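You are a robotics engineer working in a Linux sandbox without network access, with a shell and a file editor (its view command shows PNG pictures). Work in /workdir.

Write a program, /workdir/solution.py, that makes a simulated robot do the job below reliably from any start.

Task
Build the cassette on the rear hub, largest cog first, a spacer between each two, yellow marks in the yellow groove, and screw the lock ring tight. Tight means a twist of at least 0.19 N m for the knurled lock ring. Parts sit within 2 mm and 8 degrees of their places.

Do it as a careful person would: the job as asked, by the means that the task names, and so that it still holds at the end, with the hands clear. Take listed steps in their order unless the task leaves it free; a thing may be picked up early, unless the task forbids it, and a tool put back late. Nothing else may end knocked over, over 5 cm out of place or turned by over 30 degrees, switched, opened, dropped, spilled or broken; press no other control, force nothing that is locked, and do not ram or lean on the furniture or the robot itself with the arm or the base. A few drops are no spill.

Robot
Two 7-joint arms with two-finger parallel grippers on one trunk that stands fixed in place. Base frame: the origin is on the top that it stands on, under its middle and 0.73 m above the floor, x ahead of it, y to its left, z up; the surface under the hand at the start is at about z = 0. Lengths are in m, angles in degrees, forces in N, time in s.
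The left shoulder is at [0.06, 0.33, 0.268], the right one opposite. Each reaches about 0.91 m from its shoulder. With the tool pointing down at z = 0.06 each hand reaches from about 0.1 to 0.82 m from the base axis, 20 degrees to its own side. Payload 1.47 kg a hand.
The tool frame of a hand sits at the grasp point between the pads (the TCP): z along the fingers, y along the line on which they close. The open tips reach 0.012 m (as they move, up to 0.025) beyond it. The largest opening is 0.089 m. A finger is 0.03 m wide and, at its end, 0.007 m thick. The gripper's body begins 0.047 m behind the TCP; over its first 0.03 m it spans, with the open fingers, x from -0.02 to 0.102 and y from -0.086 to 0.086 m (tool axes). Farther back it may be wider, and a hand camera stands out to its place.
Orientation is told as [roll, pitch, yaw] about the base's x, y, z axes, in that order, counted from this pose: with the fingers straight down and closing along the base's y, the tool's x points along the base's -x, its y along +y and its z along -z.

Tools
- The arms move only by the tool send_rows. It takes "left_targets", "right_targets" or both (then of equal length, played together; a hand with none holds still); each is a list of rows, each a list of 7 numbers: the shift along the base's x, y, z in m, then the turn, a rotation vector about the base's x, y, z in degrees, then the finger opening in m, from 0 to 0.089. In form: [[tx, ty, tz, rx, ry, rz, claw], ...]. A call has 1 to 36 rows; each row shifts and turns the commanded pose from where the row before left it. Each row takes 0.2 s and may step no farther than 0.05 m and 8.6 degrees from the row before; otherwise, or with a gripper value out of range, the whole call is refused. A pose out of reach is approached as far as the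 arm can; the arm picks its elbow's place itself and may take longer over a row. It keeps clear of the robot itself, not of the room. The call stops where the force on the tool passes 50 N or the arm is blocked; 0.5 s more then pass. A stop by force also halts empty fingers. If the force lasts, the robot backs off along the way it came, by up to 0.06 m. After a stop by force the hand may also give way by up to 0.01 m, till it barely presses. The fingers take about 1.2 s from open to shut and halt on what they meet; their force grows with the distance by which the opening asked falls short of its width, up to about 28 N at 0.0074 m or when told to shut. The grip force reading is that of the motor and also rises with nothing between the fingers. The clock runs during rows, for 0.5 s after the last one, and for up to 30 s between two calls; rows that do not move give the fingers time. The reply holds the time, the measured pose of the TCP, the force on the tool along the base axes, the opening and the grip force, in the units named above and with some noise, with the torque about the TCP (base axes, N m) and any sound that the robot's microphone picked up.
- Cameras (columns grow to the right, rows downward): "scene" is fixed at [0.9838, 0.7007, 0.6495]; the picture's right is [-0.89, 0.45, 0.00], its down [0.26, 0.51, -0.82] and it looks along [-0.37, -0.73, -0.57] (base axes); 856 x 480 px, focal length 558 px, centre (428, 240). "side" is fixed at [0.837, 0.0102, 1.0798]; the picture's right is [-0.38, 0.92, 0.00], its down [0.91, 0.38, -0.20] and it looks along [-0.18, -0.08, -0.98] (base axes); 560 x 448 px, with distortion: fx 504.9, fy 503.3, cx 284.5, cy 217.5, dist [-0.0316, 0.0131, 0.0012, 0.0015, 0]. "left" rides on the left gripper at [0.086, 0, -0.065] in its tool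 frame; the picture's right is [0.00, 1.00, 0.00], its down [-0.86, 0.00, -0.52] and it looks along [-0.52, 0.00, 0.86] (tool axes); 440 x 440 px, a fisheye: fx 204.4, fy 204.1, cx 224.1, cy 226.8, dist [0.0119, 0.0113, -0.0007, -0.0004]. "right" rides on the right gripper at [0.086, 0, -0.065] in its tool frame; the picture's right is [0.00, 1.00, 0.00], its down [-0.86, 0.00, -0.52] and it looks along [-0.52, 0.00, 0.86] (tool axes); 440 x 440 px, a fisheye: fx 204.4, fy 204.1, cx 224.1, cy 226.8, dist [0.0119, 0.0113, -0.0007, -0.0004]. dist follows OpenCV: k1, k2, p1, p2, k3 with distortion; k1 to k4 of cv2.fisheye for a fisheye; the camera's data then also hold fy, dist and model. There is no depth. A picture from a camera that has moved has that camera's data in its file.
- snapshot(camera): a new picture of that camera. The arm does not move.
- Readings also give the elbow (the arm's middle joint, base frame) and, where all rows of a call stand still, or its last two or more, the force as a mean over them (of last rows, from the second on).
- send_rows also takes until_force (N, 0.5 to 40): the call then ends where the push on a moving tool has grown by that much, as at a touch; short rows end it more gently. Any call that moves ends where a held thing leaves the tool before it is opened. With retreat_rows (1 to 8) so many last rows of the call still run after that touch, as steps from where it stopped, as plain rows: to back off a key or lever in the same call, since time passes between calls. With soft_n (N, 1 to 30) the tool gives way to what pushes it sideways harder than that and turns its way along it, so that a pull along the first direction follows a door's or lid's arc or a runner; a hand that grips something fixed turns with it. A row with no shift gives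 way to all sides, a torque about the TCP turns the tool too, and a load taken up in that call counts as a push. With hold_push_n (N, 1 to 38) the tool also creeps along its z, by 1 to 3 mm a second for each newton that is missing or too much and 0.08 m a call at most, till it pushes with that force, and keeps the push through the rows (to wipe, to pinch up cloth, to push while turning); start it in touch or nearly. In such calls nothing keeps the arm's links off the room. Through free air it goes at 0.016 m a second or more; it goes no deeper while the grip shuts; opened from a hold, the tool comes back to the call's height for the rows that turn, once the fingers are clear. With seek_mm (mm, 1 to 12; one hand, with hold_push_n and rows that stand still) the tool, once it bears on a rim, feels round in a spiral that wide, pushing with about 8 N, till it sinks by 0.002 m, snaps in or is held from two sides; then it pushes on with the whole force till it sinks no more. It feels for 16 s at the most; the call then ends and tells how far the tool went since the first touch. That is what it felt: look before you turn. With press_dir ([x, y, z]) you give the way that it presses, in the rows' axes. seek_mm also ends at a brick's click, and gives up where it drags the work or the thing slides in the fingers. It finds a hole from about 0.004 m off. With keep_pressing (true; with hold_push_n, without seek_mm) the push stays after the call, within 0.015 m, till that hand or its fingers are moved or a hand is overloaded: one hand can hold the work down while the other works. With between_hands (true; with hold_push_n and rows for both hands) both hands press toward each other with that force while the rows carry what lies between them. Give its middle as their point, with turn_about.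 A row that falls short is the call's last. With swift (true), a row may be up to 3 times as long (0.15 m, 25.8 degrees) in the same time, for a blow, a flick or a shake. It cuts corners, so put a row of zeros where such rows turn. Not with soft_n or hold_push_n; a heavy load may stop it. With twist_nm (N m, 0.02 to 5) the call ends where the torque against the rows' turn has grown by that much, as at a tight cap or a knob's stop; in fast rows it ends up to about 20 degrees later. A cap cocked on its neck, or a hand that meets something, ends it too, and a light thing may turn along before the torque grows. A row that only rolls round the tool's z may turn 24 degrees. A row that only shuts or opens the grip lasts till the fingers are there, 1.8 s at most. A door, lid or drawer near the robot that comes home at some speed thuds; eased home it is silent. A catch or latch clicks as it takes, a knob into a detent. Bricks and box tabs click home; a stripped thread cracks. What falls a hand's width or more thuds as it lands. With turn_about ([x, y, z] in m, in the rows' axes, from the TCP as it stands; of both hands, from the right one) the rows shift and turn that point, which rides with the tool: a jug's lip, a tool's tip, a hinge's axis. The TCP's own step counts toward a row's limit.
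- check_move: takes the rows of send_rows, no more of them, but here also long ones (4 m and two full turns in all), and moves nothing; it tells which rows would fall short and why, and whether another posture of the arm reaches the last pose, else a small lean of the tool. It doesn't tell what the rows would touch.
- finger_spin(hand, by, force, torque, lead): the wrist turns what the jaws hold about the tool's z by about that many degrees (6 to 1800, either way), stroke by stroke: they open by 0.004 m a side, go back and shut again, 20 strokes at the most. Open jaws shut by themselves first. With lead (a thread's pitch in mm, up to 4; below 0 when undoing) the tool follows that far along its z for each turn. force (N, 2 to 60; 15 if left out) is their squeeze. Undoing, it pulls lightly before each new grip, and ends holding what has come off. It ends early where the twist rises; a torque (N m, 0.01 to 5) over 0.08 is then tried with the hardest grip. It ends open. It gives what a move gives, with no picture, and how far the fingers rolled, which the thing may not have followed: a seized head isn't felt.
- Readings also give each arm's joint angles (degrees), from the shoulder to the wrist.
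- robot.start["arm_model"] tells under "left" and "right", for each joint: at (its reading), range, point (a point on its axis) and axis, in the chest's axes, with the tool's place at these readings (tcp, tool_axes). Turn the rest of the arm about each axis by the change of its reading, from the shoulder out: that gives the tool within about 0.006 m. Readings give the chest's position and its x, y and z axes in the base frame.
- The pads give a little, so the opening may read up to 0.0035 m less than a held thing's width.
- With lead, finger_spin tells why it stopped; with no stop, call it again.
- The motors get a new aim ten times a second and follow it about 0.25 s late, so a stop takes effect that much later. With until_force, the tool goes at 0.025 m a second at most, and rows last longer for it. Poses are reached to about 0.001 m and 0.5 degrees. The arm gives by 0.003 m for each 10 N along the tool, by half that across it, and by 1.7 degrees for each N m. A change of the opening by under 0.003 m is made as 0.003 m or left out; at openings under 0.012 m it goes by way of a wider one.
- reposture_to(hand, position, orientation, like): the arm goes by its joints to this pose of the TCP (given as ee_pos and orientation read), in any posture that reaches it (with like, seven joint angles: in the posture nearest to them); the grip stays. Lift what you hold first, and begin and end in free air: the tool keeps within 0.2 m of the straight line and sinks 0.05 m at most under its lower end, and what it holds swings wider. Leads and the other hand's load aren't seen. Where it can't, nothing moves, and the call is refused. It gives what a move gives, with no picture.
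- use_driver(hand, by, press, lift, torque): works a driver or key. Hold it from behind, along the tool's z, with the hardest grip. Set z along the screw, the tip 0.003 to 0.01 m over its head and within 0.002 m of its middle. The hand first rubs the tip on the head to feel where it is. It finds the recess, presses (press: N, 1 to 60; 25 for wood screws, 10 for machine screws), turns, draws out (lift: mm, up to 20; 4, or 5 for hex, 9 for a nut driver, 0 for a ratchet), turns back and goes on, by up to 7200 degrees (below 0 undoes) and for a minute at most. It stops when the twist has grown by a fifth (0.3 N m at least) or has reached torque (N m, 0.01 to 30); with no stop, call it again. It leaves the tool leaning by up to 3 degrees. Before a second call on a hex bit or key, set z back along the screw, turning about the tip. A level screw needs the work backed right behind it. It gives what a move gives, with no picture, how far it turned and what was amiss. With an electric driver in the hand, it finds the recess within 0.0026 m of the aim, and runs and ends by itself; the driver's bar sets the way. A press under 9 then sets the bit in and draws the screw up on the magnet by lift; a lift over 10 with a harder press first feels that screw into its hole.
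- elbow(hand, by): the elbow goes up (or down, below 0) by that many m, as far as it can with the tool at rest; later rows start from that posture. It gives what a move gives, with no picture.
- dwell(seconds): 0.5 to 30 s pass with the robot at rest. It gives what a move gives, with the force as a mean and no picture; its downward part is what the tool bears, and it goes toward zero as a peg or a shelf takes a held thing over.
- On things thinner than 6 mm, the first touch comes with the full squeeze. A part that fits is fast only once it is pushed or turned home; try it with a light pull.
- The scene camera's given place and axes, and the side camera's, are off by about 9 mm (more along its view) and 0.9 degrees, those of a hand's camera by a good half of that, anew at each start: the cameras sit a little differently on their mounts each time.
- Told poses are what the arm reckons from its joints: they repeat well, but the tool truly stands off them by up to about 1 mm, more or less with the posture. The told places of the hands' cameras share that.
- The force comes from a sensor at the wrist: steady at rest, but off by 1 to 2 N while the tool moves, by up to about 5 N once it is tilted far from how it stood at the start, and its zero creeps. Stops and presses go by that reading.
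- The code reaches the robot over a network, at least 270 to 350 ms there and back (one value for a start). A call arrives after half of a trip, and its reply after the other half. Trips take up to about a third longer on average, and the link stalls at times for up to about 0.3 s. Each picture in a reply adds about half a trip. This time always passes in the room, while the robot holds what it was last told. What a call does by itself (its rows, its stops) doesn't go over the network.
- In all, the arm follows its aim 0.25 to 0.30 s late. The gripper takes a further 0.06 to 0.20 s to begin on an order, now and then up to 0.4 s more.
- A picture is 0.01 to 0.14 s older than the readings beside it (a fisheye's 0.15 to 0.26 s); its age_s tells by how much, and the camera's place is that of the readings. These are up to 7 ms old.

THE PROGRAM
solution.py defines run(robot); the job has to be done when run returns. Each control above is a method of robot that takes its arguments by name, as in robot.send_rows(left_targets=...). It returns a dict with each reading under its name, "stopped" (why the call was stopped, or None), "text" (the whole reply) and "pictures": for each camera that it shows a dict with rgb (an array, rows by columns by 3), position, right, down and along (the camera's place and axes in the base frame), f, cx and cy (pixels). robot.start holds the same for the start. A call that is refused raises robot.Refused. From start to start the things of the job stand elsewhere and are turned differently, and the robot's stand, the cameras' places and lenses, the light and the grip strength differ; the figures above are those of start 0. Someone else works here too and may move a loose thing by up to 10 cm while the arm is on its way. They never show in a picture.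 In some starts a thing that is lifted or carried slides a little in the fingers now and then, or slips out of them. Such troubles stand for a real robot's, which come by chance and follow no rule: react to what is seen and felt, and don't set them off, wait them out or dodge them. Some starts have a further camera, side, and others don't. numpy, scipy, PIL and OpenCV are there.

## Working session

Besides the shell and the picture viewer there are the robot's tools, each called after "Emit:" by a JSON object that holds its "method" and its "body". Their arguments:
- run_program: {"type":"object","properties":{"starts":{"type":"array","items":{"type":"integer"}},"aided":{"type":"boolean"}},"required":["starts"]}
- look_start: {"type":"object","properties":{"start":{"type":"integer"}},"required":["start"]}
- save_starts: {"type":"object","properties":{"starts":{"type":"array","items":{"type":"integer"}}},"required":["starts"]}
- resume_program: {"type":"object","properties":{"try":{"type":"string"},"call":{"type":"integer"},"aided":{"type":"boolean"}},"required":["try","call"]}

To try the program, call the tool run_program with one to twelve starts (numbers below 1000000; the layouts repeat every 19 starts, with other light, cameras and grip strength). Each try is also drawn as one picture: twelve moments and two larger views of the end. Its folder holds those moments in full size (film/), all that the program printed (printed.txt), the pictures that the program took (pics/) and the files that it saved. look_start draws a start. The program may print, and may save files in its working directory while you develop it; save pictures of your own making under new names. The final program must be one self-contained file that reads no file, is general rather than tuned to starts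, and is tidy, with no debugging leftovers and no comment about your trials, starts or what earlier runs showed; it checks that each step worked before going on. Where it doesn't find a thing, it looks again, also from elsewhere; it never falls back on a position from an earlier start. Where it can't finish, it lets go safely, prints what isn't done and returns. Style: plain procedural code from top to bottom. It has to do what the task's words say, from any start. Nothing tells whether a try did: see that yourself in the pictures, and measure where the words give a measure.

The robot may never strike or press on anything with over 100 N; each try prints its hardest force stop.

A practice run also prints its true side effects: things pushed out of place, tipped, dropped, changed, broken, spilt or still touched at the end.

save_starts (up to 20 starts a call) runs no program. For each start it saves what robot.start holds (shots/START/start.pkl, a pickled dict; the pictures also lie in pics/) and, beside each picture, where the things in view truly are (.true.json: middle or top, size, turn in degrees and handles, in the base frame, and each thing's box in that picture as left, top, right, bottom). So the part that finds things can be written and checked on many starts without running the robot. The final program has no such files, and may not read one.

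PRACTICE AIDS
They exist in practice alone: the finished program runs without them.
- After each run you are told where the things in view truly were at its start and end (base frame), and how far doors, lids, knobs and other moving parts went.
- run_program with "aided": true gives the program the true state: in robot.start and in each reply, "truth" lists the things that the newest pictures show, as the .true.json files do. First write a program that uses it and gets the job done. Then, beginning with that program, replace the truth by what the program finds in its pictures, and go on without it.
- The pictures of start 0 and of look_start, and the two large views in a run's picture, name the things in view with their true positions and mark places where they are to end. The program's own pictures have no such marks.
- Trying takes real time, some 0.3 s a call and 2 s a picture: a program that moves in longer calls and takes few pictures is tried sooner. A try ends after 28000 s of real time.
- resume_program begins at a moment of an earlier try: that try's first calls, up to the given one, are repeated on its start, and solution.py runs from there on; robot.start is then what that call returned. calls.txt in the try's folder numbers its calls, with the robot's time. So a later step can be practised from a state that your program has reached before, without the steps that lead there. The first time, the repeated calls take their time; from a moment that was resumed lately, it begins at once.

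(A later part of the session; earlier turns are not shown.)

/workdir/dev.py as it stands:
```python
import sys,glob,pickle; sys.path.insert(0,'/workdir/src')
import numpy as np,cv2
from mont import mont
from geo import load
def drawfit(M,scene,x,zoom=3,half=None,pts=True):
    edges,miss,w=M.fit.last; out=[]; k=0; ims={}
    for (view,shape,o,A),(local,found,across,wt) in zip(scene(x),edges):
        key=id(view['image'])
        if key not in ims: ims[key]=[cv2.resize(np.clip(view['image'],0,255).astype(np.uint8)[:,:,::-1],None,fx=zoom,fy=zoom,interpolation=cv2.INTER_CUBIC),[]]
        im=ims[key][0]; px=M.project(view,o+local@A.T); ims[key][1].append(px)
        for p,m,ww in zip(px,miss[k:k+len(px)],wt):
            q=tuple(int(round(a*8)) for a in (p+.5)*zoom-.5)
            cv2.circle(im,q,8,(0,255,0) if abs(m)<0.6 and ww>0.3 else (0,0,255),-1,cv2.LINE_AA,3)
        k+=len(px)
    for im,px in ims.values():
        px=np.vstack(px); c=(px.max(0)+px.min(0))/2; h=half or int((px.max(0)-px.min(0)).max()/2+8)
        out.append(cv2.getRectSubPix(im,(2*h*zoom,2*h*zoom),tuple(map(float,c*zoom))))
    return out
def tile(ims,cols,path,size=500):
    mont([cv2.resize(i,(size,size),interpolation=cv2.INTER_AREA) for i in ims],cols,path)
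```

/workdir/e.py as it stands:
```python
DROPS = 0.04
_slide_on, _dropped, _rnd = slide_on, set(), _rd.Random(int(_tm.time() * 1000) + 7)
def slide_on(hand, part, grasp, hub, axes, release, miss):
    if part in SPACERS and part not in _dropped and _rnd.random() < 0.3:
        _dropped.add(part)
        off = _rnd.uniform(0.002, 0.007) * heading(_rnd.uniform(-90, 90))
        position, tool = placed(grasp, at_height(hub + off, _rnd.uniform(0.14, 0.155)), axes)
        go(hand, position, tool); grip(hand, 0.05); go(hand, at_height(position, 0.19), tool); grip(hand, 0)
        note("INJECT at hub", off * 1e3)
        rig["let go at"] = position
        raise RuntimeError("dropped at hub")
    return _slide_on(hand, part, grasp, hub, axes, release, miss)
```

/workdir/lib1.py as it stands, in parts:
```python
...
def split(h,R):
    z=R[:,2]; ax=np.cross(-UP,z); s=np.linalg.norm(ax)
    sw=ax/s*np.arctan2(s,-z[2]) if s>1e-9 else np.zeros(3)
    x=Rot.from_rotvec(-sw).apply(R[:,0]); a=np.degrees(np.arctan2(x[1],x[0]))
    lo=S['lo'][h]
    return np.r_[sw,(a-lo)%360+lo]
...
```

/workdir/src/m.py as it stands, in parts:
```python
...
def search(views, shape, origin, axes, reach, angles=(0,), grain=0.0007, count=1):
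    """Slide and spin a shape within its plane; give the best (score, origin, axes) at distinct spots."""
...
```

```bash
cd /workdir && sed -n 800,1110p src/m.py
```

```text
def look_where_it_was(part):
    origin, axes = rig["places"][part]
    views = inspect(origin)
    upright = tilt(axes) > 85
    quality, *place = best_of(match(views, part, origin + depth * axes[:, 2], axes, 0.01, 15, 0.002, 0.3 if upright else 2)
                              for depth in (0, -0.0015, 0.0015, -0.003, 0.003))
    note("find", part, quality, (place[0] - origin) * 1e3, tilt(place[1]))
    likely = quality > (0.3 if upright else 0.5 if part in COGS else 0.7)
    if likely and (quality > 0.7 or not rig["mishaps"]):
        return place
    return recognise(views, part, origin) or (place if likely else None)


def find(part):
    """Where a part is now: looked for where it was, then where it left the fingers, then all over the top."""
    start = rig["places"][part][0] if rig["let go at"] is None else rig["let go at"]
    place = spacer_hung_on_hub(part) if part in SPACERS and over_hub(start, 0.1) else None
    place = place or look_where_it_was(part)
    grid = [np.array([x, y, 0]) for x in (0.42, 0.55, 0.68) for y in np.arange(-0.52, 0.53, 0.13)]
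    for spot in [start, *sorted(grid, key=lambda spot: np.linalg.norm((spot - start)[:2]))]:
        place = place or recognise(inspect(spot), part, spot)
    if not place:
        raise LookupError(f"the {name_of(part)} is nowhere to be seen")
    rig["places"][part], rig["let go at"] = place, None
    return place


# ---------------------------------------------------------------- Picking up and setting down

def obstacles(part):
    """Points on all that the gripper must keep clear of while it takes this part."""
    hub = rig["hub"]
    tiers = [(0.03, z) for z in np.arange(0.02, 0.091, 0.01)] + [(0.0175, 0.11), (0.0175, HUB_TOP), (0.006, 0.136)]
    tiers += [(RADIUS[other], SEAT[other] + THICKNESS[other]) for other in rig["fitted"]]
    stack = [disc(at_height(hub, z), radius) for radius, z in tiers]
    others = [origin + SHAPES[other][:, :3] @ axes.T for other, (origin, axes) in rig["places"].items() if other != part]
    return np.vstack([*rig["fixtures"], patch(at_height(hub, 0.01), seat_axes(), 0.065, 0.065), *stack, *others])


def headroom(points, position, tool, width, opening):
    """How much farther the gripper could advance before it meets a point (2 mm at most; below 0 it is in collision)."""
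    x, y, z = ((points - position) @ tool).T
    y, tips, rooms = np.abs(y), finger_reach(width), []
    blocks = ((-0.015, 0.015, width / 2, opening / 2 + 0.007, tips), (-0.018, 0.018, width / 2, opening / 2 + 0.03, tips - 0.03),
              (-0.02, 0.102, 0, 0.086, -0.047), (-0.05, 0.11, 0, 0.086, -0.077))
    for margin, (x0, x1, y0, y1, front) in product((0.0005, 0.004), blocks):
        under = (x > x0 - margin) & (x < x1 + margin) & (y > y0 - margin) & (y < y1 + margin)
        rooms.append(np.min(z[under] - front, initial=0.002))
    return 0.8 * min(rooms[:4]) + 0.2 * min(rooms[4:])


def choose_grip(part, origin, axes, options, clearance):
    """The roomiest of the options (hand, grasp, width, drawback) within reach; grips that were tried before rank lower."""
    floor = np.clip(origin[2] - RADIUS[part] * np.sin(np.radians(tilt(axes))) - THICKNESS[part] / 2, 0, TRAY_TOP)
    points = np.vstack([obstacles(part), patch(at_height(origin, floor), LEVEL, 0.15, 0.15, 0.004)])
    points = points[np.linalg.norm(points - origin, axis=1) < 0.25]
    ranked = []
    for hand, grasp, width, drawback in options:
        position, tool = placed(grasp, origin, axes)
        if all(can_reach(hand, position - back * tool[:, 2], tool) for back in (0, 0.05)):
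            tried = sum(np.linalg.norm(position - before) < 0.015 and abs(tool[:, 1] @ closing) > 0.9 for before, closing in rig["tried"])
            ranked.append((headroom(points, position, tool, width, width + clearance) - drawback - 0.0015 * tried, hand, grasp, width))
    if not ranked or best_of(ranked)[0] < -0.045:
        raise RuntimeError("neither hand can get at it")
    _, hand, grasp, width = best_of(ranked)
    position, tool = placed(grasp, origin, axes)
    rig["tried"].append((position, tool[:, 1]))
    note("grip", hand, best_of(ranked)[0] * 1e3, azimuth(tool[:, 0]), tilt(tool), width * 1e3)
    return hand, grasp, width


def approach(hand, position, tool, opening):
    """Bring the open hand to 5 cm short of a grip."""
    before = position - 0.05 * tool[:, 2]
    rig["opening"][hand] = min(opening, 0.089)
    hover(hand, at_height(before, max(before[2], TRAVEL + 0.01)), tool)
    note("elbow", reading(hand, "elbow")[2], reading(hand, "joint angles"))
    if reading(hand, "elbow")[2] < 0.36:
        raise RuntimeError("the elbow hangs too low")
    if feel(hand, before, tool, 10):
        raise RuntimeError("the hand met something on its way to the part")
    rig["tare"] = reading(hand, "force")[2]


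def move_in(hand, position, tool, leeway):
    stopped = feel(hand, position, tool, 6)
    short = (position - pose(hand)[0]) @ tool[:, 2]
    note("moved in", short * 1e3, bool(stopped))
    if not stopped and short > 0.001:
        feel(hand, position, tool, 6)
    elif short > leeway:
        raise RuntimeError("the fingers met something beside the part")


def touch_down(hand, position, tool, width):
    """Set the finger tips on the surface beside a thin part, so that they stay in touch with it while they close."""
    move_in(hand, position + 0.008 * UP, tool, 0.002)
    feel(hand, position - 0.008 * UP, tool, 2.5, 0.0012)
    note("touched", (pose(hand)[0] - position) * 1e3)
    if pose(hand)[0][2] > position[2] + 0.002:
        raise RuntimeError("the fingers met something beside the part")
    sinking = (finger_reach(rig["opening"][hand]) - finger_reach(width)) * tool[2, 2]
    send(hand, [np.r_[(sinking - 0.001) * UP, 0, 0, 0], np.zeros(6)])


def close_on(hand, origin, axes, width):
    """Shut the fingers on a part at this place, check its width and give the grasp."""
    got = grip(hand, 0)
    note("closed", hand, got, reading(hand, "force"))
    if abs(got - width) > 0.005 or not holding(hand):
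        grip(hand, min(width + 0.02, 0.089))
        raise RuntimeError("the fingers did not get the part")
    rig["grasp"][hand] = held(hand, origin, axes)
    return rig["grasp"][hand]


def lift(hand, part, clearance):
    """Lift a part, checking by the weight that nothing else comes along."""
    position, tool = pose(hand)
    for height in (0.025, 0.05):
        stuck = feel(hand, position + height * UP, tool, 15)
        note("weight", rig["tare"] - reading(hand, "force")[2])
        if stuck or rig["tare"] - reading(hand, "force")[2] > (3.2 if part in UPRIGHT else 2):
            feel(hand, position, tool, 20)
            let_go(hand, 0.012)
            raise RuntimeError("the part does not come free")
    rise(hand, TRAVEL + clearance)


def face_grip(teeth, angle, camera_side):
    """A grasp on a cog's faces, from outside its rim at this angle from the mark."""
    depth = max(0.0215, tip_radius(teeth) - 0.022)
    return heading(angle) * (depth + finger_reach(0)), frame(heading(angle + 90 * camera_side), -heading(angle))


def taking_grip(teeth, grasp):
    """The left hand's grasp on a cog that the right one holds: clear of it, and so that it comes to the hub from the left."""
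    giver, sense = azimuth(grasp[0]), -np.sign(np.cross(grasp[0], grasp[1][:, 0])[2])
    apart = np.clip(sense * wrap(95 - rig["groove"] - giver), 102, 115)
    return face_grip(teeth, giver + sense * apart, sense)


def approach_side(grasp):
    """The side of the hub on which the hand is when the cog's mark is over the groove."""
    return wrap(rig["groove"] + azimuth(grasp[0]))


def off_left(grasp):
    return abs(wrap(approach_side(grasp) - 95))


def pick_by_faces(teeth, origin, axes):
    """Take a cog that stands or leans, if possible so that it can be handed over."""
    if tilt(axes) > 85:
        axes = turn(np.degrees(np.cross(axes[:, 2], heading(azimuth(axes[:, 2]))))) @ axes
    top, widest, options = azimuth(axes.T @ UP), 88 if rig["mishaps"] else 40, []
    for lean, camera_side in product(range(-widest, widest + 1, 4), (1, -1)):
        grasp = face_grip(teeth, top + lean, camera_side)
        astray = off_left(taking_grip(teeth, grasp))
        options.append(("right", grasp, 0.002, 0.00002 * abs(lean) + 0.00005 * min(astray, 20) + 0.006 * (astray > 16)))
        options.append(("left", grasp, 0.002, 0.00002 * abs(lean) + 0.01))
    hand, grasp, width = choose_grip(teeth, origin, axes, options, 0.02)
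    approach(hand, *placed(grasp, origin, axes), width + 0.02)
    move_in(hand, *placed(grasp, origin, axes), 0.008)
    grasp = close_on(hand, origin, axes, width)
    lift(hand, teeth, 0.1)
    return hand, grasp


def edge_grip(part, angle, camera_side, pitch, width, overhang):
    """A grasp from above, across the rim or between rim and bore, with the tips this far below the part."""
    tool = downward(angle + camera_side, pitch)
    depth = THICKNESS[part] / 2 + overhang
    tips = heading(angle) * (RADIUS[part] - width / 2) - depth * UP
    if pitch:
        tips += 0.015 * tool[:, 0] - depth / np.tan(np.radians(2 * pitch)) * heading(angle + camera_side)
    return tips - finger_reach(width) * tool[:, 2], tool


def overhang_of(hand, part, grasp):
    """How far the finger tips reach below the part in the hand."""
    tips = grasp[0] + finger_reach(float(reading(hand, "gripper_width"))) * grasp[1][:, 2]
    return 0.015 * abs(grasp[1][2, 0]) - tips[2] - THICKNESS[part] / 2


def fitting_axes(hand, part, grasp):
    """How a part held from above is turned on the hub: a cog by its mark, the others as suits the arm."""
    if part in COGS:
        return seat_axes()
    side = inward(hand) if tilt(grasp[1]) < 10 else bearing(hand, rig["hub"])
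    return turn((side - azimuth(grasp[1][:, 0])) * UP)


def can_fit(hand, part, grasp):
    position, tool = placed(grasp, at_height(rig["hub"], 0.15), fitting_axes(hand, part, grasp))
    station = at_height(rig["hub"] - 0.06 * heading(azimuth(tool[:, 0])), TRAVEL)
    return can_reach(hand, position, tool) and can_reach(hand, station, tool)


def grips_from_above(part, origin, axes, lying):
    across, wall = 2 * RADIUS[part], RADIUS[part] - 0.0175
    overhang = -0.001 if part == "lock ring" else 0 if lying else 0.004 if part in COGS or part == SPACERS[-1] else 0.005
    if part in COGS:
        kinds = [(across, 25), (wall, 40)] if lying else [(across, 0), (across, 25), (wall, 25)]
        angles = (np.arange(part) + 0.5) * 360 / part
    else:
        kinds = [(across, pitch) for pitch in (0, 25, 40) if pitch == 0 or part in SPACERS and tilt(axes) > pitch - 10]
        angles = range(0, 180, 10)
    options = []
    for (width, pitch), angle, camera_side, hand in product(kinds, angles, (90, -90), SIDE):
        if width <= WIDEST_RIM:
            grasp = edge_grip(part, angle, camera_side, pitch, width, overhang)
            sides = [azimuth(turned @ grasp[1][:, 0]) for turned in ([axes, seat_axes()] if part in COGS else [axes])]
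            awkward = sum((wrap(side - inward(hand) / 2) / 180) ** 2 for side in sides) + tilt(axes @ grasp[1]) / 15 + (width == wall)
            drawback = 0.001 * awkward + 0.002 * stretch(hand, origin) + 0.005 * (not can_fit(hand, part, grasp))
            options.append((hand, grasp, width, drawback))
    return options


def pick_from_above(part, origin, axes):
    """Take a part that is more or less level, after a last close look at it."""
    axes = facing(axes, UP)
    lying = tilt(axes) < 4 and origin[2] < PEG_REST - 0.005 and part != "lock ring"
    if lying:
        axes = turn(azimuth(axes[:, 0]) * UP)
    clearance = 0.008 if lying or part in UPRIGHT else 0.014
    hand, grasp, width = choose_grip(part, origin, axes, grips_from_above(part, origin, axes, lying), clearance)
    approach(hand, *placed(grasp, origin, axes), width + clearance)
    seen, seen_axes = origin, axes
    if part in COGS or not over_hub(origin, 0.02):
        quality, seen, seen_axes = match([look(hand)], part, origin, axes, 0.005, 3, 0.0003, 0.1)
        note("before grip", quality, (seen - origin) * 1e3, "lying" * int(lying))
        if quality < 0.25:
            raise RuntimeError("the part is no longer there")
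    if lying:
        touch_down(hand, *placed(grasp, seen, axes), width)
    else:
        move_in(hand, *placed(grasp, seen, axes), 0.003)
    grasp = close_on(hand, seen, seen_axes, width)
    lift(hand, part, 0.01 + 2 * RADIUS[part] * np.sin(np.radians(tilt(axes))))
    return hand, grasp


def free_spot(hand, part):
    """A clear spot on the top, if possible one from which a hand can bring the part to the hub."""
    points, across = obstacles(part)[::3, :2], np.vstack(rig["fixtures"])[:, 1]
    takers = [taker for taker in SIDE if stretch(taker, at_height(rig["hub"], 0.17)) < ARM_LENGTH] or SIDE
    ranked = []
    for x, y in product(np.arange(0.42, 0.61, 0.02), np.arange(across.min() - 0.14, across.max() + 0.14, 0.02)):
        spot = np.array([x, y, 0.1])
        if stretch(hand, spot) < ARM_LENGTH - 0.01:
            room = min(np.linalg.norm(points - spot[:2], axis=1).min() - RADIUS[part], 0.07)
            useful = any(stretch(taker, spot) < ARM_LENGTH - 0.01 for taker in takers)
            ranked.append((room + 0.1 * useful - 0.05 * np.linalg.norm((spot - pose(hand)[0])[:2]), at_height(spot, THICKNESS[part] / 2)))
    return best_of(ranked)[1]


def set_down(hand, part, for_other_hand=False):
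    """Put the part back where it lay, or else on a clear spot; a cog held by its faces is leant over and laid flat."""
    grasp, home = rig["grasp"][hand], rig["homes"].get(part)
    hanging = tilt(grasp[1]) > 60
    at_home = home is not None and not hanging and not for_other_hand and stretch(hand, at_height(home, 0.1)) < ARM_LENGTH
    spot = home if at_home else free_spot(hand, part)
    if hanging:
        tools = [downward(bearing(hand, spot)) @ turn([lean * SIDE[hand], 0, 0]) for lean in (-45, 45)]
        position, tool = max(((spot + 0.015 * UP - 0.035 * tool[:, 2] * [1, 1, 0], tool) for tool in tools),
                             key=lambda option: headroom(obstacles(part), option[0] + 0.04 * UP, option[1], 0.002, 0.04))
    else:
        side = bearing(hand, spot) if at_home or tilt(grasp[1]) > 10 else azimuth(spot - rig["hub"])
        position, tool = placed(grasp, spot, turn((side - azimuth(grasp[1][:, 0])) * UP))
    note("set down", hand, spot)
    rise(hand, TRAVEL + 0.06)
    hover(hand, at_height(position, TRAVEL + 0.06), tool)
    go(hand, position + (0.125 if hanging else 0.04) * UP, tool)
    feel(hand, position, tool, 4)
    rig["places"][part], rig["let go at"] = (spot, LEVEL), None
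    let_go(hand, 0.03 if hanging else 0.008)
    withdraw(hand)


def free_hands(part):
    """Leave both hands empty and clear of the work."""
    if holding("left") and holding("right"):
        let_go("right", 0.01)
    for hand in sorted(SIDE, key=lambda hand: (holding(hand), hand == "left")):
        if holding(hand):
            set_down(hand, part)
        else:
            if rig["opening"][hand] == 0:
                let_go(hand, 0.012)
            withdraw(hand)
            park(hand)


# ---------------------------------------------------------------- Fitting

def slide_on(hand, part, grasp, hub, axes, release, miss):
    """Lower a part over the splines until its underside is at the release height; where it catches, back off and give False."""
    def at(bottom):
        position, tool = placed(grasp, at_height(hub, bottom + THICKNESS[part] / 2), axes)
        return position + miss, tool

    def lower_to(bottom, force, stride):
        feel(hand, *at(bottom), force, stride)
        note("lower", bottom * 1e3, (carried(hand, grasp)[0][2] - THICKNESS[part] / 2) * 1e3, bool(rig["reading"]["stopped"]), reading(hand, "force"))
        return carried(hand, grasp)[0][2] - THICKNESS[part] / 2
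    if feel(hand, *at(HUB_TOP + 0.02), 12):
        raise RuntimeError("the hand met something on its way to the hub")
    go(hand, *at(HUB_TOP + 0.009), 0.004)
    if lower_to(max(release - 0.001, HUB_TOP - 0.008), 3, 0.0012) < max(HUB_TOP - 0.0035, release + 0.001):
```

```bash
cd /workdir && sed -n 1110,1400p src/m.py
```

```text
    if lower_to(max(release - 0.001, HUB_TOP - 0.008), 3, 0.0012) < max(HUB_TOP - 0.0035, release + 0.001):
        if release > HUB_TOP - 0.007 or lower_to(release - 0.001, 6, 0.003) < release + 0.003:
            rig["places"][part], rig["let go at"] = (at_height(rig["hub"], HUB_TOP), axes), rig["hub"]
            return True
    if feel(hand, *at(HUB_TOP + 0.014), 20):
        raise RuntimeError("the part is stuck on the hub")
    return False


def hand_over(teeth, grasp, left_grasp):
    """Show the cog to the left hand's camera, pass it to that hand and turn it level above the hub."""
    meeting = at_height(within_reach("right", at_height(rig["hub"], 0.29)), 0.22)
    side = approach_side(left_grasp)
    left_tool, shown = frame(-UP, -heading(side)), downward(side - 90)
    rig["opening"]["left"] = 0.026
    go("left", meeting + 0.14 * heading(side), left_tool)
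    go("right", meeting + shown @ grasp[1].T @ grasp[0], shown)
    origin, axes = carried("right", grasp)
    quality, seen, seen_axes = match([look("left")], teeth, origin, axes, 0.022, 36, 0.001, 0.5)
    slid, spun = axes.T @ (seen - origin) * [1, 1, 0], azimuth(axes.T @ seen_axes[:, 0])
    note("shown", quality, slid * 1e3, spun)
    if quality < 0.35:
        raise RuntimeError("the cog is not seen in the right hand")
    grasp = held("right", origin + axes @ slid, axes @ turn(spun * UP))
    go("right", *placed(grasp, meeting, left_tool @ left_grasp[1].T))
    origin, axes = carried("right", grasp)
    position, tool = placed(left_grasp, origin, axes)
    go("left", position - 0.04 * tool[:, 2], tool)
    move_in("left", position, tool, 0.008)
    left_grasp = close_on("left", origin, axes, 0.002)
    grip("right", 0.03)
    position, tool = pose("right")
    go("right", position - 0.05 * tool[:, 2], tool, 0.02)
    go("right", within_reach("right", at_height(meeting - 0.136 * heading(side), 0.33)), downward(side))
    go("left", *placed(left_grasp, meeting, seat_axes()))
    return left_grasp


def see_over_hub(teeth, grasp):
    """Hold the cog just above the hub and see both with the right hand's camera; give the grasp that lines them up."""
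    for _ in range(3):
        side = approach_side(grasp)
        if pose("left")[0][2] > TRAVEL:
            go("left", *placed(grasp, at_height(rig["hub"], 0.22), seat_axes()))
        if feel("left", *placed(grasp, at_height(rig["hub"], 0.144), seat_axes()), 10):
            raise RuntimeError("the left hand met something on its way to the hub")
        go("right", within_reach("right", at_height(rig["hub"] - CAMERA_OUT * heading(side), 0.165)), downward(side))
        view = look("right")
        hub = see_hub(view)
        if hub is not None:
            origin, axes = carried("left", grasp)
            quality, seen, seen_axes = match([view], teeth, origin, axes, 0.016, 24, 0.002, 0.5)
            note("over", quality, (seen - origin) * 1e3, Rotation.from_matrix(seen_axes @ axes.T).as_rotvec(degrees=True))
            if quality < 0.35:
                raise RuntimeError("the cog is not seen in the left hand")
            spin = azimuth(seen_axes[:, 0]) - azimuth(axes[:, 0])
            return held("left", at_height(rig["hub"] + seen - hub, origin[2]), turn(spin * UP) @ axes)
        park("right")
        refind_hub("right")
        go("right", within_reach("right", at_height(rig["hub"] - 0.136 * heading(side), 0.33)), downward(side))
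    raise RuntimeError("the end of the hub is not seen")


def fit_from_side(teeth, grasp):
    """Slide on a cog that the left hand holds by its faces, and draw the fingers out sideways."""
    release = SEAT[teeth] + (0.009 if rig["fitted"] else 0.001)
    for miss in ((0, 0), (0, 0), (1, 0), (-1, 0), (0, 1), (0, -1)):
        grasp = see_over_hub(teeth, grasp)
        if slide_on("left", teeth, grasp, rig["hub"], seat_axes(), release, 0.0007 * np.r_[miss, 0]):
            position, tool = pose("left")
            rig["opening"]["left"] = 0.012
            go("left", position + 0.005 * UP, tool, 0.002)
            feel("left", position + 0.005 * UP - 0.035 * tool[:, 2], tool, 10)
            go("left", position + 0.03 * UP - 0.08 * tool[:, 2], tool)
            return
    raise RuntimeError("the cog does not go on the hub")


def set_ring_on(hand, grasp, hub, axes, miss):
    """Lower the lock ring over the axle onto its thread; where it catches, back off and give False."""
    go(hand, *placed(grasp, at_height(hub + miss, 0.16), axes))
    go(hand, *placed(grasp, at_height(hub + miss, 0.146), axes), 0.004)
    feel(hand, *placed(grasp, at_height(hub + miss, 0.132), axes), 4, 0.0012)
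    note("ring set", carried(hand, grasp)[0][2] * 1e3, bool(rig["reading"]["stopped"]), reading(hand, "force"))
    if carried(hand, grasp)[0][2] < 0.1375:
        rig["places"]["lock ring"], rig["screwed"] = (at_height(rig["hub"], 0.135), LEVEL), 0
        return True
    go(hand, *placed(grasp, at_height(hub, 0.15), axes), 0.004)
    return False


def ring_grip(hub):
    """Where the hand grips the lock ring, which sinks as it is screwed on."""
    return at_height(hub, RING_GRIP - 0.001 * np.clip(rig["screwed"] / 360 - 1, 0, 1.5))


def screw_ring(hand, hub):
    """Turn the lock ring until it takes 0.3 N m. If it binds early it is crossed, and is undone again."""
    tool = downward(azimuth(pose(hand)[1][:, 0]))
    for by in (240, 480, 480, 480, 480, 480):
        rig["reading"] = rig["robot"].finger_spin(hand=hand, by=by, lead=1.0, torque=0.3)
        rig["opening"][hand] = 0.052
        rig["screwed"] += abs(rig["reading"]["fingers rolled"])
        stopped = rig["reading"]["stopped"] or ""
        note("spin", rig["screwed"], (pose(hand)[0] - hub) * 1e3, reading(hand, "orientation"), stopped)
        if stopped:
            break
        go(hand, ring_grip(hub), tool)
    rig["tight"] = "torque asked for" in stopped and rig["screwed"] > 600
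    if rig["tight"]:
        print(f"The lock ring is tight after {rig['screwed']:.0f} degrees: {stopped}")
    elif "nothing" not in stopped:
        rig["reading"] = rig["robot"].finger_spin(hand=hand, by=-min(rig["screwed"] + 360, 1800), lead=-1.0)
        rig["screwed"] = 0
    grip(hand, 0.055)
    rise(hand, TRAVEL)


def screw_ring_further(origin):
    hand = nearer_hand(origin)
    tool = downward(bearing(hand, origin))
    approach(hand, ring_grip(origin), tool, 0.055)
    move_in(hand, ring_grip(origin), tool, 0.003)
    screw_ring(hand, origin)


def see_in_hand(view, hand, part, grasp):
    """The grasp as the hand's own camera shows it."""
    origin, axes = carried(hand, grasp)
    quality, seen, seen_axes = match([view], part, origin, axes, 0.008, 15, 0.001, 3)
    note("in hand", quality, pose(hand)[1].T @ (seen - origin) * 1e3, pose(hand)[1].T @ Rotation.from_matrix(seen_axes @ axes.T).as_rotvec(degrees=True))
    if quality < 0.4 or tilt(seen_axes) > 20:
        raise RuntimeError("the part does not sit straight in the fingers")
    if tilt(axes.T @ seen_axes) < 3:
        seen_axes = axes @ turn(azimuth(axes.T @ seen_axes[:, 0]) * UP)
    rig["grasp"][hand] = held(hand, seen, seen_axes)
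    return rig["grasp"][hand]


def fit_from_above(hand, part, grasp):
    """Fit a part held from above, seeing the hub and the part in one picture before each go."""
    by_rim = reading(hand, "gripper_width") > RADIUS[part]
    for miss in (0, 0, 1, -1, 2, -2):
        tool = fitting_axes(hand, part, grasp) @ grasp[1]
        view, hub = look_at_hub(hand, tool)
        if not can_fit(hand, part, grasp):
            set_down(hand, part, for_other_hand=True)
            return
        grasp = see_in_hand(view, hand, part, grasp)
        axes, offset = fitting_axes(hand, part, grasp), 0.001 * miss * heading(azimuth(tool[:, 0]))
        overhang = overhang_of(hand, part, grasp)
        if by_rim:
            release = min(SEAT[part] + max(0, overhang - 0.003 * (part in COGS)), HUB_TOP - 0.002)
        else:
            release = HUB_TOP + 0.002 + max(0, overhang)
        note("release", overhang * 1e3, release * 1e3)
        if part == "lock ring":
            if set_ring_on(hand, grasp, hub, axes, offset):
                screw_ring(hand, hub)
                return
        elif slide_on(hand, part, grasp, hub, axes, release, offset):
            let_go(hand, 0.01 if by_rim else 0.004)
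            rise(hand, TRAVEL)
            return
    raise RuntimeError("the part does not go on the hub")


def press_home(teeth, origin, axes):
    """With the finger tips on a cog that is caught on the splines, centre it, turn its mark to the groove and ease it down."""
    hand, opening = nearer_hand(origin), 0.046
    spin, middle = np.clip(wrap(rig["groove"] - azimuth(axes[:, 0])), -120, 120), bearing(hand, origin)
    low_side = azimuth(axes[:, 2]) if tilt(axes) > 3 else 70 * rig["mishaps"]
    side = middle + wrap(low_side + 90 + spin / 2 - middle, 180) * (abs(spin) < 60)
    rig["opening"][hand] = opening
    _, hub = look_at_hub(hand, downward(middle))
    start, seated = hub + origin - rig["hub"], SEAT[teeth] + THICKNESS[teeth] + finger_reach(opening)
    hover(hand, at_height(start, TRAVEL), downward(side - spin / 2))
    feel(hand, at_height(start, seated - 0.004), downward(side - spin / 2), 5, 0.002)
    note("press", spin, (pose(hand)[0][2] - seated) * 1e3)
    if pose(hand)[0][2] > seated + 0.0015:
        slide = path(hand, at_height(hub, pose(hand)[0][2]), downward(side + spin / 2), 0.0005)
        wiggle = [np.r_[0.0005 * heading(angle), 0, 0, 1.2 * np.cos(np.radians(angle / 2))] for angle in range(0, 720, 40)]
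        send(hand, [np.zeros(6)] * 3 + slide + wiggle, hold_push_n=5)
        feel(hand, at_height(pose(hand)[0], seated - 0.005), pose(hand)[1], 12, 0.002)
    note("pressed", (pose(hand)[0][2] - seated) * 1e3, reading(hand, "force"))
    rise(hand, TRAVEL)


def is_seated(part):
    """Check that a part lies level at its height on the hub, a cog with its mark in the groove."""
    if part == "lock ring":
        return rig["tight"]
    above, height = at_height(rig["hub"], TRAVEL), SEAT[part] + THICKNESS[part] / 2
    hand = min(SIDE, key=lambda hand: np.linalg.norm(pose(hand)[0] - above) + (stretch(hand, rig["hub"]) > ARM_LENGTH))
    if part in SPACERS:
        def behind_hub(eye, points):
            return behind_cylinder(eye, points, rig["hub"], 0.019, height, HUB_TOP + 0.002)
        spread = [0.0008, 0.0008, 0.0005, 0.3, 0.3, 0.001]
        qualities = [refine([view], SPACER_RIM, at_height(above, height), LEVEL, spread, (3, 2, 1.5, 1.5), behind_hub)[0]
                     for view in slanted_views(hand)]
        note("seated", part, *qualities)
        return min(qualities) > 0.6
    view, hub = look_at_hub(hand, downward(inward(hand) + 45 * SIDE[hand] * (rig["mishaps"] % 2)))
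    quality, seen, axes = refine([view], COGS[part], at_height(hub, height), seat_axes(), [0.0007, 0.0007, 0.003, 2, 2, 2], (4, 3, 2, 1.5))
    spin = wrap(azimuth(axes[:, 0]) - rig["groove"])
    note("seated", part, quality, (seen - at_height(hub, height)) * 1e3, tilt(axes), spin)
    return quality > 0.5 and abs(seen[2] - height) < 0.0035 and tilt(axes) < 4 and abs(spin) < 4


# ---------------------------------------------------------------- The job

def mount_part(part):
    """Find a part and bring it toward its seat, in the way that suits how it lies."""
    origin, axes = find(part)
    if rig["screwed"] and over_hub(origin, 0.005):
        screw_ring_further(origin)
    elif part in COGS and over_hub(origin, 0.012) and origin[2] > HUB_SHOULDER and (tilt(axes) < 15 or part in UPRIGHT):
        press_home(part, origin, axes)
    elif part in COGS and tilt(axes) > 36:
        hand, grasp = pick_by_faces(part, origin, axes)
        left_grasp = taking_grip(part, grasp)
        if hand == "left" or part in FLAT or off_left(left_grasp) > 18:
            set_down(hand, part)
        else:
            fit_from_side(part, hand_over(part, grasp, left_grasp))
    else:
        hand, grasp = pick_from_above(part, origin, axes)
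        if can_fit(hand, part, grasp):
            fit_from_above(hand, part, grasp)
        else:
            set_down(hand, part, for_other_hand=True)


def fit_part(part):
    """Work on one part until it is seen in its place; after a mishap, empty the hands and look again."""
    rig.update({"tried": [], "mishaps": 0, "let go at": None})
    for attempt in range(24):
        try:
            if attempt:
                free_hands(part)
            if not attempt or not is_seated(part):
                mount_part(part)
                if not is_seated(part):
                    raise RuntimeError("it is not in its place")
            rig["fitted"].append(part)
            del rig["places"][part]
            return
        except (RuntimeError, rig["robot"].Refused) as mishap:
            note("MISHAP", part, mishap)
            print(f"Trouble with the {name_of(part)}: {mishap}.")
            rig["mishaps"] += 1
    raise LookupError(f"the {name_of(part)} would not go into its place")


def prepare():
    """Bring the arms into their working posture, calibrate the cameras and find everything."""
    for hand in SIDE:
        position, tool = pose(hand)
        go(hand, at_height(position + [0.03, 0, 0], max(position[2], 0.37)), tool)
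        settle(hand, [0.58, 0.25 * SIDE[hand], 0.28])
    calibrate()
    # The gripper keeps out of the space of the board that leans between the robot and the hub.
    foot, slope = rig["hub"] - [max(0.09, rig["hub"][0] - 0.4), 0, 0], turn([0, 52, 0])
    rig["fixtures"].append(patch(foot - 0.15 * slope[:, 0], slope, 0.15, 0.25, 0.01))
    survey_rack()
    survey_trays()


def run(robot):
    rig.update(robot=robot, reading=robot.start, opening=dict.fromkeys(SIDE, 0.089), offset=dict.fromkeys(SIDE, np.zeros(3)),
               mount=dict.fromkeys(SIDE, np.zeros(6)), grasp={}, places={}, homes={}, fixtures=[], fitted=[], screwed=0, tight=False)
    part = ORDER[0]
    try:
        prepare()
        for part in ORDER:
            fit_part(part)
    except (RuntimeError, LookupError, robot.Refused) as failure:
        missing = ", ".join(name_of(other) for other in ORDER if other not in rig["fitted"])
        print(f"Stopped: {failure}. Not done: {missing}.")
    for _ in range(3):
        try:
            free_hands(part)
            return
        except (RuntimeError, robot.Refused) as failure:
            print(f"The hands are not clear yet: {failure}.")
```

```bash
cd /workdir && ls runs | tail -40 && cat runs/028_start106/printed.txt | head -40 && cat pp.py lg.py tr.py && ls runs/028_start106/pics | tail -60 | tr '\n' ' '
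```

```text
025_start30
025_start45
025_start49
025_start50
025_start54
025_start55
025_start56
025_start58
025_start59
025_start60
026_start30
026_start49
026_start54
026_start55
026_start56
026_start58
026_start59
026_start61
027_start33
027_start47
027_start52
027_start55
027_start58
027_start59
028_start100
028_start101
028_start102
028_start103
028_start104
028_start105
028_start106
028_start107
028_start108
028_start109
028_start110
028_start111
029_start104
029_start105
029_start106
029_start111
Trouble with the spacer 6: the part slipped out of the left hand.
Trouble with the spacer 6: the fingers met something beside the part.
Trouble with the spacer 6: the fingers met something beside the part.
Trouble with the spacer 6: the fingers met something beside the part.
Trouble with the spacer 6: the fingers met something beside the part.
Trouble with the spacer 6: the fingers met something beside the part.
Trouble with the spacer 6: the fingers met something beside the part.
Trouble with the spacer 6: the fingers met something beside the part.
Trouble with the spacer 6: the fingers met something beside the part.
Trouble with the spacer 6: the fingers met something beside the part.
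Trouble with the spacer 6: the fingers met something beside the part.
Trouble with the spacer 6: the fingers met something beside the part.
Trouble with the spacer 6: the fingers met something beside the part.
Trouble with the spacer 6: the fingers met something beside the part.
Trouble with the spacer 6: the fingers met something beside the part.
Trouble with the spacer 6: the fingers met something beside the part.
Trouble with the spacer 6: the fingers met something beside the part.
Trouble with the spacer 6: neither hand can get at it.
Trouble with the spacer 6: neither hand can get at it.
Trouble with the spacer 6: neither hand can get at it.
Trouble with the spacer 6: neither hand can get at it.
Trouble with the spacer 6: neither hand can get at it.
Trouble with the spacer 6: neither hand can get at it.
Trouble with the spacer 6: neither hand can get at it.
Stopped: the spacer 6 would not go into its place. Not done: spacer 6, 13-tooth cog, spacer 7, 12-tooth cog, lock ring.
# usage: pp.py cols size RUN_startS/NNN[:cx,cy,half]...  (pictures of pics/)
import sys,glob,cv2
from dev import tile
cols,size=int(sys.argv[1]),int(sys.argv[2]); ims=[]
for spec in sys.argv[3:]:
    name,*c=spec.split(':'); d,n=name.split('/')
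    for f in sorted(glob.glob(f'runs/{d}/pics/{n}_*.png')):
        im=cv2.imread(f)
        if c: x,y,h=map(int,c[0].split(',')); im=cv2.getRectSubPix(im,(2*h,2*h),(x,y))
        im=cv2.resize(im,(size,size),interpolation=cv2.INTER_CUBIC); cv2.putText(im,d+'/'+f.split('/')[-1][:-4],(3,14),0,0.45,(0,0,255),1,cv2.LINE_AA); ims.append(im)
tile(ims,cols,'v/a.png',size)
# lg.py RUN : compact summary of each start's log
import sys,glob,re
for d in sorted(glob.glob(f'runs/{sys.argv[1]}_*'),key=lambda d:int(d.split('start')[1])):
    L=open(d+'/log.txt').read().split('\n'); seated=[l for l in L if ' seated ' in l]
    print('==',d[5:],L[-2][:60],'| last:',seated[-1].split('] ',1)[1][:50] if seated else '', '|',open(d+'/printed.txt').read().strip()[:150])
    for l in L:
        if re.search(sys.argv[2] if len(sys.argv)>2 else 'MISHAP|SLIP|INJECT|Error|set down',l): print('  ',l[:170])
import sys,re
for l in open(sys.argv[1]+'/trace.txt'):
    c=int(l.split()[0][1:])
    if len(sys.argv)>2 and not int(sys.argv[2])<=c<=int(sys.argv[3]): continue
    l=l.replace('send_rows ','').replace(', ',',')
    l=re.sub(r' tor=\[[^\]]*\]','',l) if len(sys.argv)<5 else l
    l=re.sub(r'joi=\[([^\]]*)\]',lambda m:'J '+' '.join(str(round(float(a))) for a in m.group(1).split(',')),l)
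    l=re.sub(r'elb=\[([^\]]*)\]',lambda m:'E '+' '.join('%.2f'%float(a) for a in m.group(1).split(',')),l)
    l=re.sub(r'ori=\[([^\]]*)\]',lambda m:'o '+' '.join('%.0f'%float(a) for a in m.group(1).split(',')),l)
    print(l.strip()[:260 if len(sys.argv)<5 else 900])
787_left.json 787_left.png 790_left.json 790_left.png 797_right.json 797_right.png 799_right.json 799_right.png 804_left.json 804_left.png 806_left.json 806_left.png 811_right.json 811_right.png 813_right.json 813_right.png 817_left.json 817_left.png 819_left.json 819_left.png 823_right.json 823_right.png 825_right.json 825_right.png 829_left.json 829_left.png 831_left.json 831_left.png 835_right.json 835_right.png 837_right.json 837_right.png 842_left.json 842_left.png 844_left.json 844_left.png 849_right.json 849_right.png 851_right.json 851_right.png 856_left.json 856_left.png 858_left.json 858_left.png 862_right.json 862_right.png 864_right.json 864_right.png 868_left.json 868_left.png 870_left.json 870_left.png 874_right.json 874_right.png 876_right.json 876_right.png 881_left.json 881_left.png 883_left.json 883_left.png 
```

```bash
cd /workdir && grep -h "seated [0-9]" runs/02[0-9]_*/printed.txt | head -20; grep -h "seated [0-9]" runs/02[0-9]_*/printed.txt | wc -l
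```

```text
0
```

```bash
cd /workdir && grep -h "seated [0-9]" runs/02[0-9]_*/log.txt | head -5; grep -h "seated [0-9]" runs/02[0-9]_*/log.txt | wc -l; ls runs/028_start106/pics | grep png | awk -F_ '$1>470 && $1<560' | tr '\n' ' '; sed -n 470,530p runs/028_start106/calls.txt | cut -c1-200
```

```text
[106s c58 p19] seated 28 0.08 [-0.27  0.58 -1.49] 0.737 0.28
[172s c81 p23] seated 28 0.0852 [-0.33  0.13 -2.89] 1.26 -0.386
[262s c105 p29] seated 28 0.0859 [-0.14  0.77 -3.69] 0.52 -0.0793
[321s c128 p33] seated 28 0.0781 [-0.39  0.18 -1.85] 0.171 0.154
[361s c145 p37] seated 28 0.076 [-0.52  0.16 -0.72] 1.48 -0.375
494
477_right.png 479_right.png 484_left.png 486_left.png 488_left.png 490_left.png 492_left.png 494_left.png 496_left.png 498_left.png 501_left.png 503_left.png 506_left.png 513_right.png 515_right.png 519_left.png 521_left.png 525_left.png 532_right.png 534_right.png 539_left.png 541_left.png 544_left.png 552_right.png 554_right.png 558_left.png 470 1049.1 s snapshot
471 1052.8 s send_rows
472 1056.2 s send_rows
473 1057.7 s send_rows
474 1058.8 s send_rows
475 1062.6 s send_rows
476 1065.6 s send_rows
477 1065.9 s snapshot
478 1069.2 s send_rows
479 1069.5 s snapshot
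480 1071.5 s send_rows
481 1075.1 s send_rows
482 1077.5 s reposture_to
483 1081.4 s send_rows
484 1081.7 s snapshot
485 1083.5 s send_rows
486 1083.8 s snapshot
487 1085.8 s send_rows
488 1092.3 s send_rows
489 1092.6 s snapshot
490 1096.3 s send_rows
491 1099.8 s send_rows
492 1102.0 s send_rows
493 1103.2 s send_rows
494 1107.0 s send_rows
495 1110.1 s send_rows
496 1110.4 s snapshot
497 1113.6 s send_rows
498 1114.0 s snapshot
499 1115.2 s send_rows
500 1117.9 s send_rows
501 1121.0 s send_rows
502 1121.4 s snapshot
503 1124.0 s send_rows
504 1124.3 s snapshot
505 1127.1 s send_rows
506 1133.5 s send_rows
507 1133.9 s snapshot
508 1137.6 s send_rows
509 1141.3 s send_rows
510 1142.7 s send_rows
511 1143.8 s send_rows
512 1147.7 s send_rows
513 1151.1 s send_rows
514 1151.4 s snapshot
515 1155.4 s send_rows
516 1155.7 s snapshot
517 1157.1 s send_rows
518 1159.9 s send_rows
519 1161.5 s reposture_to
520 1164.5 s send_rows
521 1164.9 s snapshot
522 1167.5 s send_rows
523 1167.8 s snapshot
524 1170.6 s send_rows
525 1177.1 s send_rows
526 1177.4 s snapshot
527 1181.1 s send_rows
528 1184.6 s send_rows
529 1186.0 s send_rows
530 1187.1 s send_rows
```

```bash
cd /workdir && python3 pp.py 3 440 028_start106/477 028_start106/479 028_start106/484 028_start106/486 028_start106/488 028_start106/490 028_start106/501 028_start106/503 028_start106/506 && ls runs/028_start106 runs/028_start106/film
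```

```text
runs/028_start106:
calls.txt
film
film.png
pics
printed.txt
solution.py

runs/028_start106/film:
00_0s.png
01_56s.png
02_110s.png
03_159s.png
04_255s.png
05_415s.png
06_644s.png
07_839s.png
08_1049s.png
09_1233s.png
10_1526s.png
11_1849s.png
```

View /workdir/v/a.png

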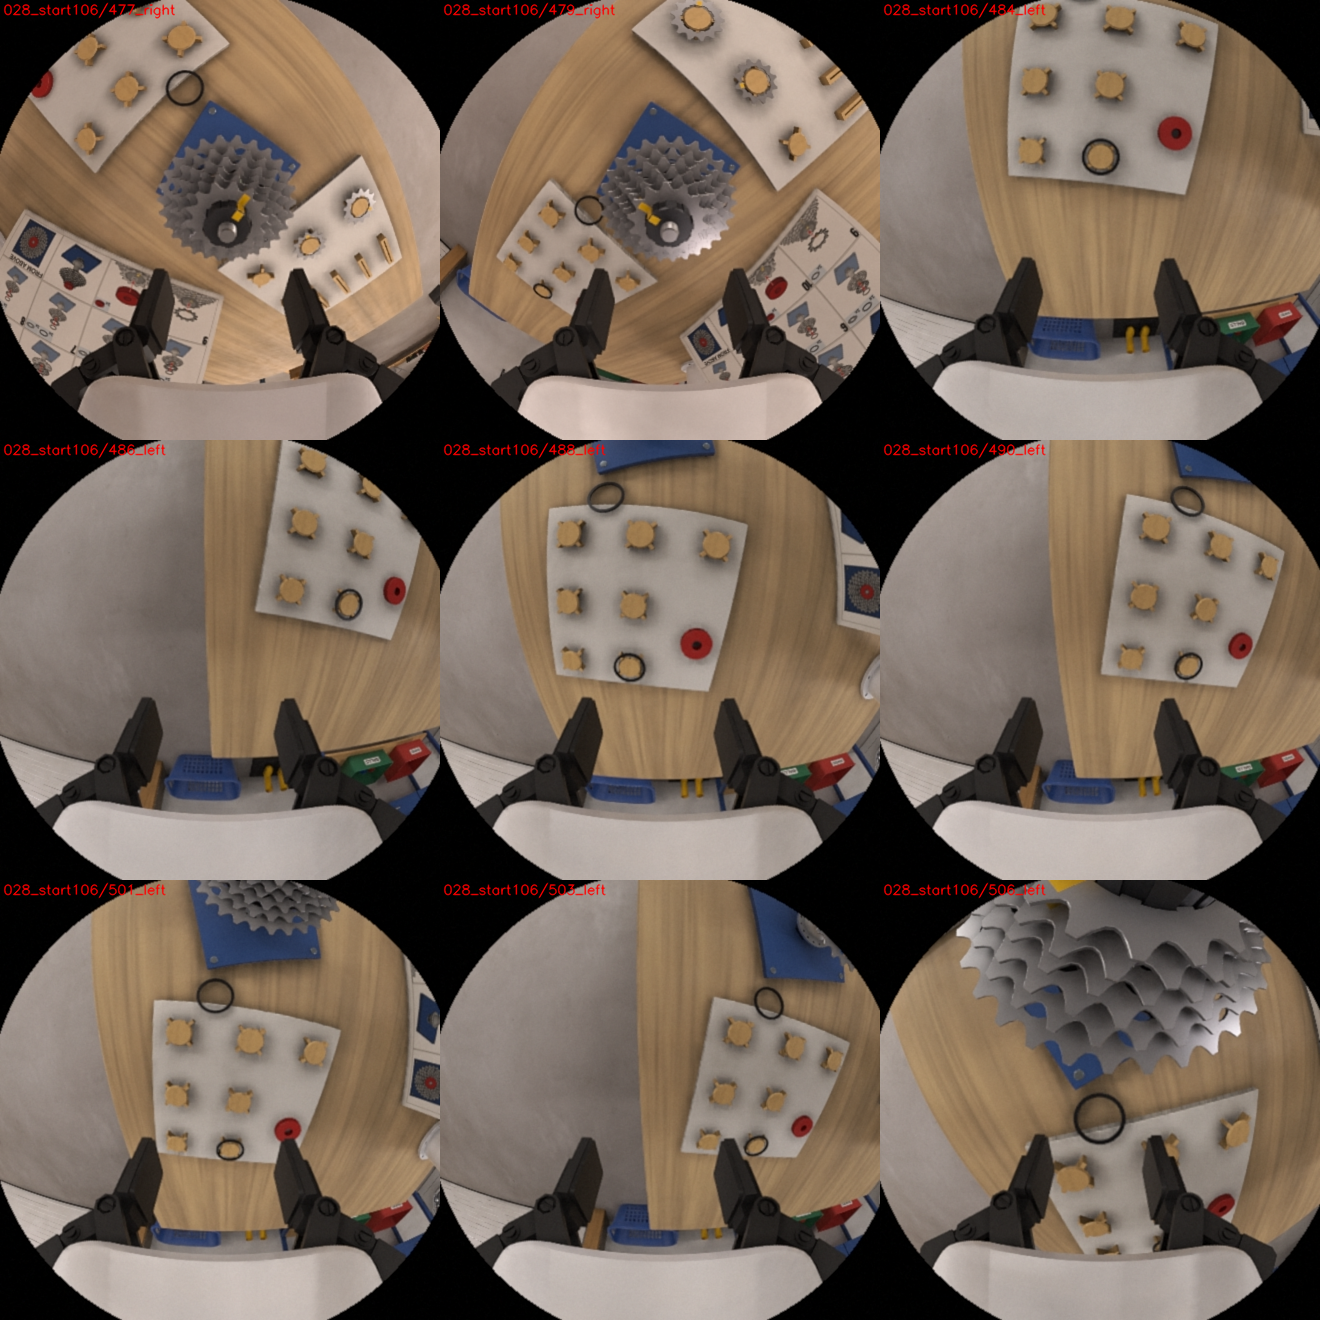

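```bash
cd /workdir && cat mk.sh; ls src; cat src/e.py; cat src/d*.py | head -120; ls runs/029_start106 | head
```

```text
#!/bin/bash
# usage: mk.sh final | mk.sh [experiment file]
cd /workdir
if [ "$1" = final ]; then grep -v '^ *note(' src/m.py > solution.py; else cat src/m.py src/dbg.py $1 > solution.py; fi
python3 -m py_compile solution.py
dbg.py
m.py

# ---- development layer
import pickle as _pk, time as _tm, traceback as _tb
np.set_printoptions(precision=2, suppress=True, linewidth=200)
_D = dict(n=0, calls=0, log=open('log.txt', 'w'))
def note(*words):
    r = rig.get('reading', {})
    line = f"[{r.get('clock', 0):.0f}s c{_D['calls']} p{_D['n']}] " + ' '.join(f'{w:.3g}' if isinstance(w, (float, np.floating)) and abs(w) < 1 else f'{w:.2f}' if isinstance(w, (float, np.floating)) else str(w) for w in words)
    _D['log'].write(line + '\n'); _D['log'].flush()
import random as _rd
DROPS = 0.0
def _inject(k):
    h = 'left' if 'left_targets' in k else 'right'; rows = k[h + '_targets']; key = 'fuse' + h
    if not DROPS: return
    rnd = _D.setdefault('rnd', _rd.Random(int(_tm.time() * 1000)))
    if not holding(h): _D.pop(key, None); return
    if key not in _D: _D[key] = 1 + int(rnd.expovariate(1 / 14)) if rnd.random() < DROPS else 10 ** 9
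    if not np.any(np.array(rows)[:, :6]): return
    if _D[key] >= len(rows): _D[key] -= len(rows); return
    n = _D[key]; _D[key] = 10 ** 9
    while len(rows) < min(n + 6, 36): rows.append([0.0] * 7)
    for row in rows[n:n + 3]: row[6] = min(float(reading(h, 'gripper_width')) + 0.008, 0.089)
    note('INJECT', h, n, len(rows))
class _Spy:
    def __init__(self, robot): self._r = robot; self.start = robot.start; self.Refused = robot.Refused; self.f = open('trace.txt', 'w'); self.g = open('calls.pkl', 'wb')
    def __getattr__(self, name):
        def call(**k):
            if name == 'send_rows': _inject(k)
            r = getattr(self._r, name)(**k); _D['calls'] += 1
            if name == 'snapshot':
                _D['n'] += 1
                r2 = dict(r, state={a: b for a, b in rig['reading'].items() if a != 'pictures'}, rig={a: b for a, b in rig.items() if a not in ('robot', 'reading', 'fixtures')})
                _pk.dump(r2, open('s%03d_%s.pkl' % (_D['n'], k['camera']), 'wb'))
            elif name != 'check_move':
                h = k.get('hand') or ('left' if 'left_targets' in k else 'right')
                _pk.dump((name, k, {a: b for a, b in r.items() if a not in ('pictures', 'truth')}), self.g); self.g.flush()
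                self.f.write(f"c{_D['calls']} {name} {h} n={len(k.get(h + '_targets', []))} t={r['clock']} " + ' '.join(f"{a[0:3]}={r[h + '_' + a]}" for a in ('ee_pos', 'orientation', 'force', 'torque', 'gripper_width', 'finger_force', 'joint angles', 'elbow')) + ' ' + ' | '.join(l for l in r['text'].split('\n') if l and not l.startswith(('left_', 'right_', 'chest', 'clock', 'left joints', 'right joints'))) + '\n'); self.f.flush()
            return r
        return call
_run = run
def run(robot):
    t0 = _tm.time()
    _pk.dump({k: v for k, v in robot.start.items() if k != 'pictures'}, open('start.pkl', 'wb'))
    try:
        (globals().get('experiment') or _run)(_Spy(robot))
    except Exception:
        note(_tb.format_exc()); print(_tb.format_exc()[-600:])
    _pk.dump({a: b for a, b in rig.items() if a not in ('robot', 'reading')}, open('rig.pkl', 'wb'))
    note('real', _tm.time() - t0)
calls.pkl
calls.txt
film
film.png
log.txt
pics
printed.txt
rig.pkl
s001_left.pkl
s002_left.pklcat: src/e.py: No such file or directory
```

```bash
cd /workdir && python3 - <<'E'
import glob,re,collections,numpy as np
rows=collections.defaultdict(list)
for f in sorted(glob.glob('runs/02[3-9]_*/log.txt')):
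    for l in open(f):
        m=re.search(r'seated (\d+) ([\d.e-]+) \[([^\]]*)\] ([\d.e-]+) ([\d.e-]+)',l)
        if m:
            v=np.array(m.group(3).split(),float)
            rows[int(m.group(1))].append((float(m.group(2)),np.hypot(*v[:2]),v[2],float(m.group(4)),float(m.group(5)),f[5:-8]))
for k in sorted(rows,reverse=True):
    ok=[r for r in rows[k] if r[0]>0.5 and abs(r[2])<3.5 and r[3]<4 and abs(r[4])<4]
    a=np.array([r[:5] for r in ok])
    print(k,len(rows[k]),len(ok),'q',np.percentile(a[:,0],[0,10,50]).round(2),'lat',np.sort(a[:,1])[-5:].round(2),'z',np.percentile(a[:,2],[0,50,100]).round(1),'tilt',np.sort(a[:,3])[-3:].round(1),'spin',np.sort(np.abs(a[:,4]))[-4:].round(1))
    for r in ok:
        if r[1]>0.7 or abs(r[4])>2: print('    ',np.round(r[:5],2),r[5])
E
```

```text
28 47 40 q [0.59 0.62 0.71] lat [0.58 0.58 0.58 0.63 0.65] z [-0.7  0.3  1. ] tilt [0.6 0.6 0.7] spin [1.  1.1 1.2 1.2]
24 43 38 q [0.69 0.71 0.76] lat [0.34 0.35 0.37 0.38 0.43] z [-0.4  0.5  0.9] tilt [0.5 0.5 0.5] spin [1.  1.1 1.1 1.8]
21 61 34 q [0.7  0.73 0.77] lat [0.43 0.43 0.44 0.46 0.49] z [-0.4  0.5  1.2] tilt [0.5 0.5 0.5] spin [1.  1.1 1.2 1.3]
18 74 27 q [0.59 0.64 0.71] lat [0.43 0.44 0.48 0.5  0.51] z [0.5 1.  1.6] tilt [0.6 0.7 0.7] spin [0.8 0.9 0.9 1.2]
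16 66 26 q [0.63 0.64 0.67] lat [0.38 0.4  0.41 0.43 0.52] z [0.7 1.  1.9] tilt [0.4 0.4 0.6] spin [0.4 0.4 0.6 1.6]
14 26 25 q [0.67 0.69 0.76] lat [0.35 0.35 0.36 0.37 0.38] z [1.  1.3 2.1] tilt [0.4 0.6 0.6] spin [1.  1.2 1.3 1.7]
13 26 25 q [0.75 0.76 0.81] lat [0.33 0.36 0.36 0.36 0.39] z [0.5 1.1 2.3] tilt [0.8 0.8 0.8] spin [0.6 0.8 1.  1.3]
12 26 25 q [0.69 0.75 0.85] lat [0.35 0.35 0.36 0.37 1.67] z [-0.   0.6  1.6] tilt [0.6 0.6 0.7] spin [0.6 0.6 0.8 1.1]
     [0.77 1.67 1.61 0.74 0.28] 029_start104
```

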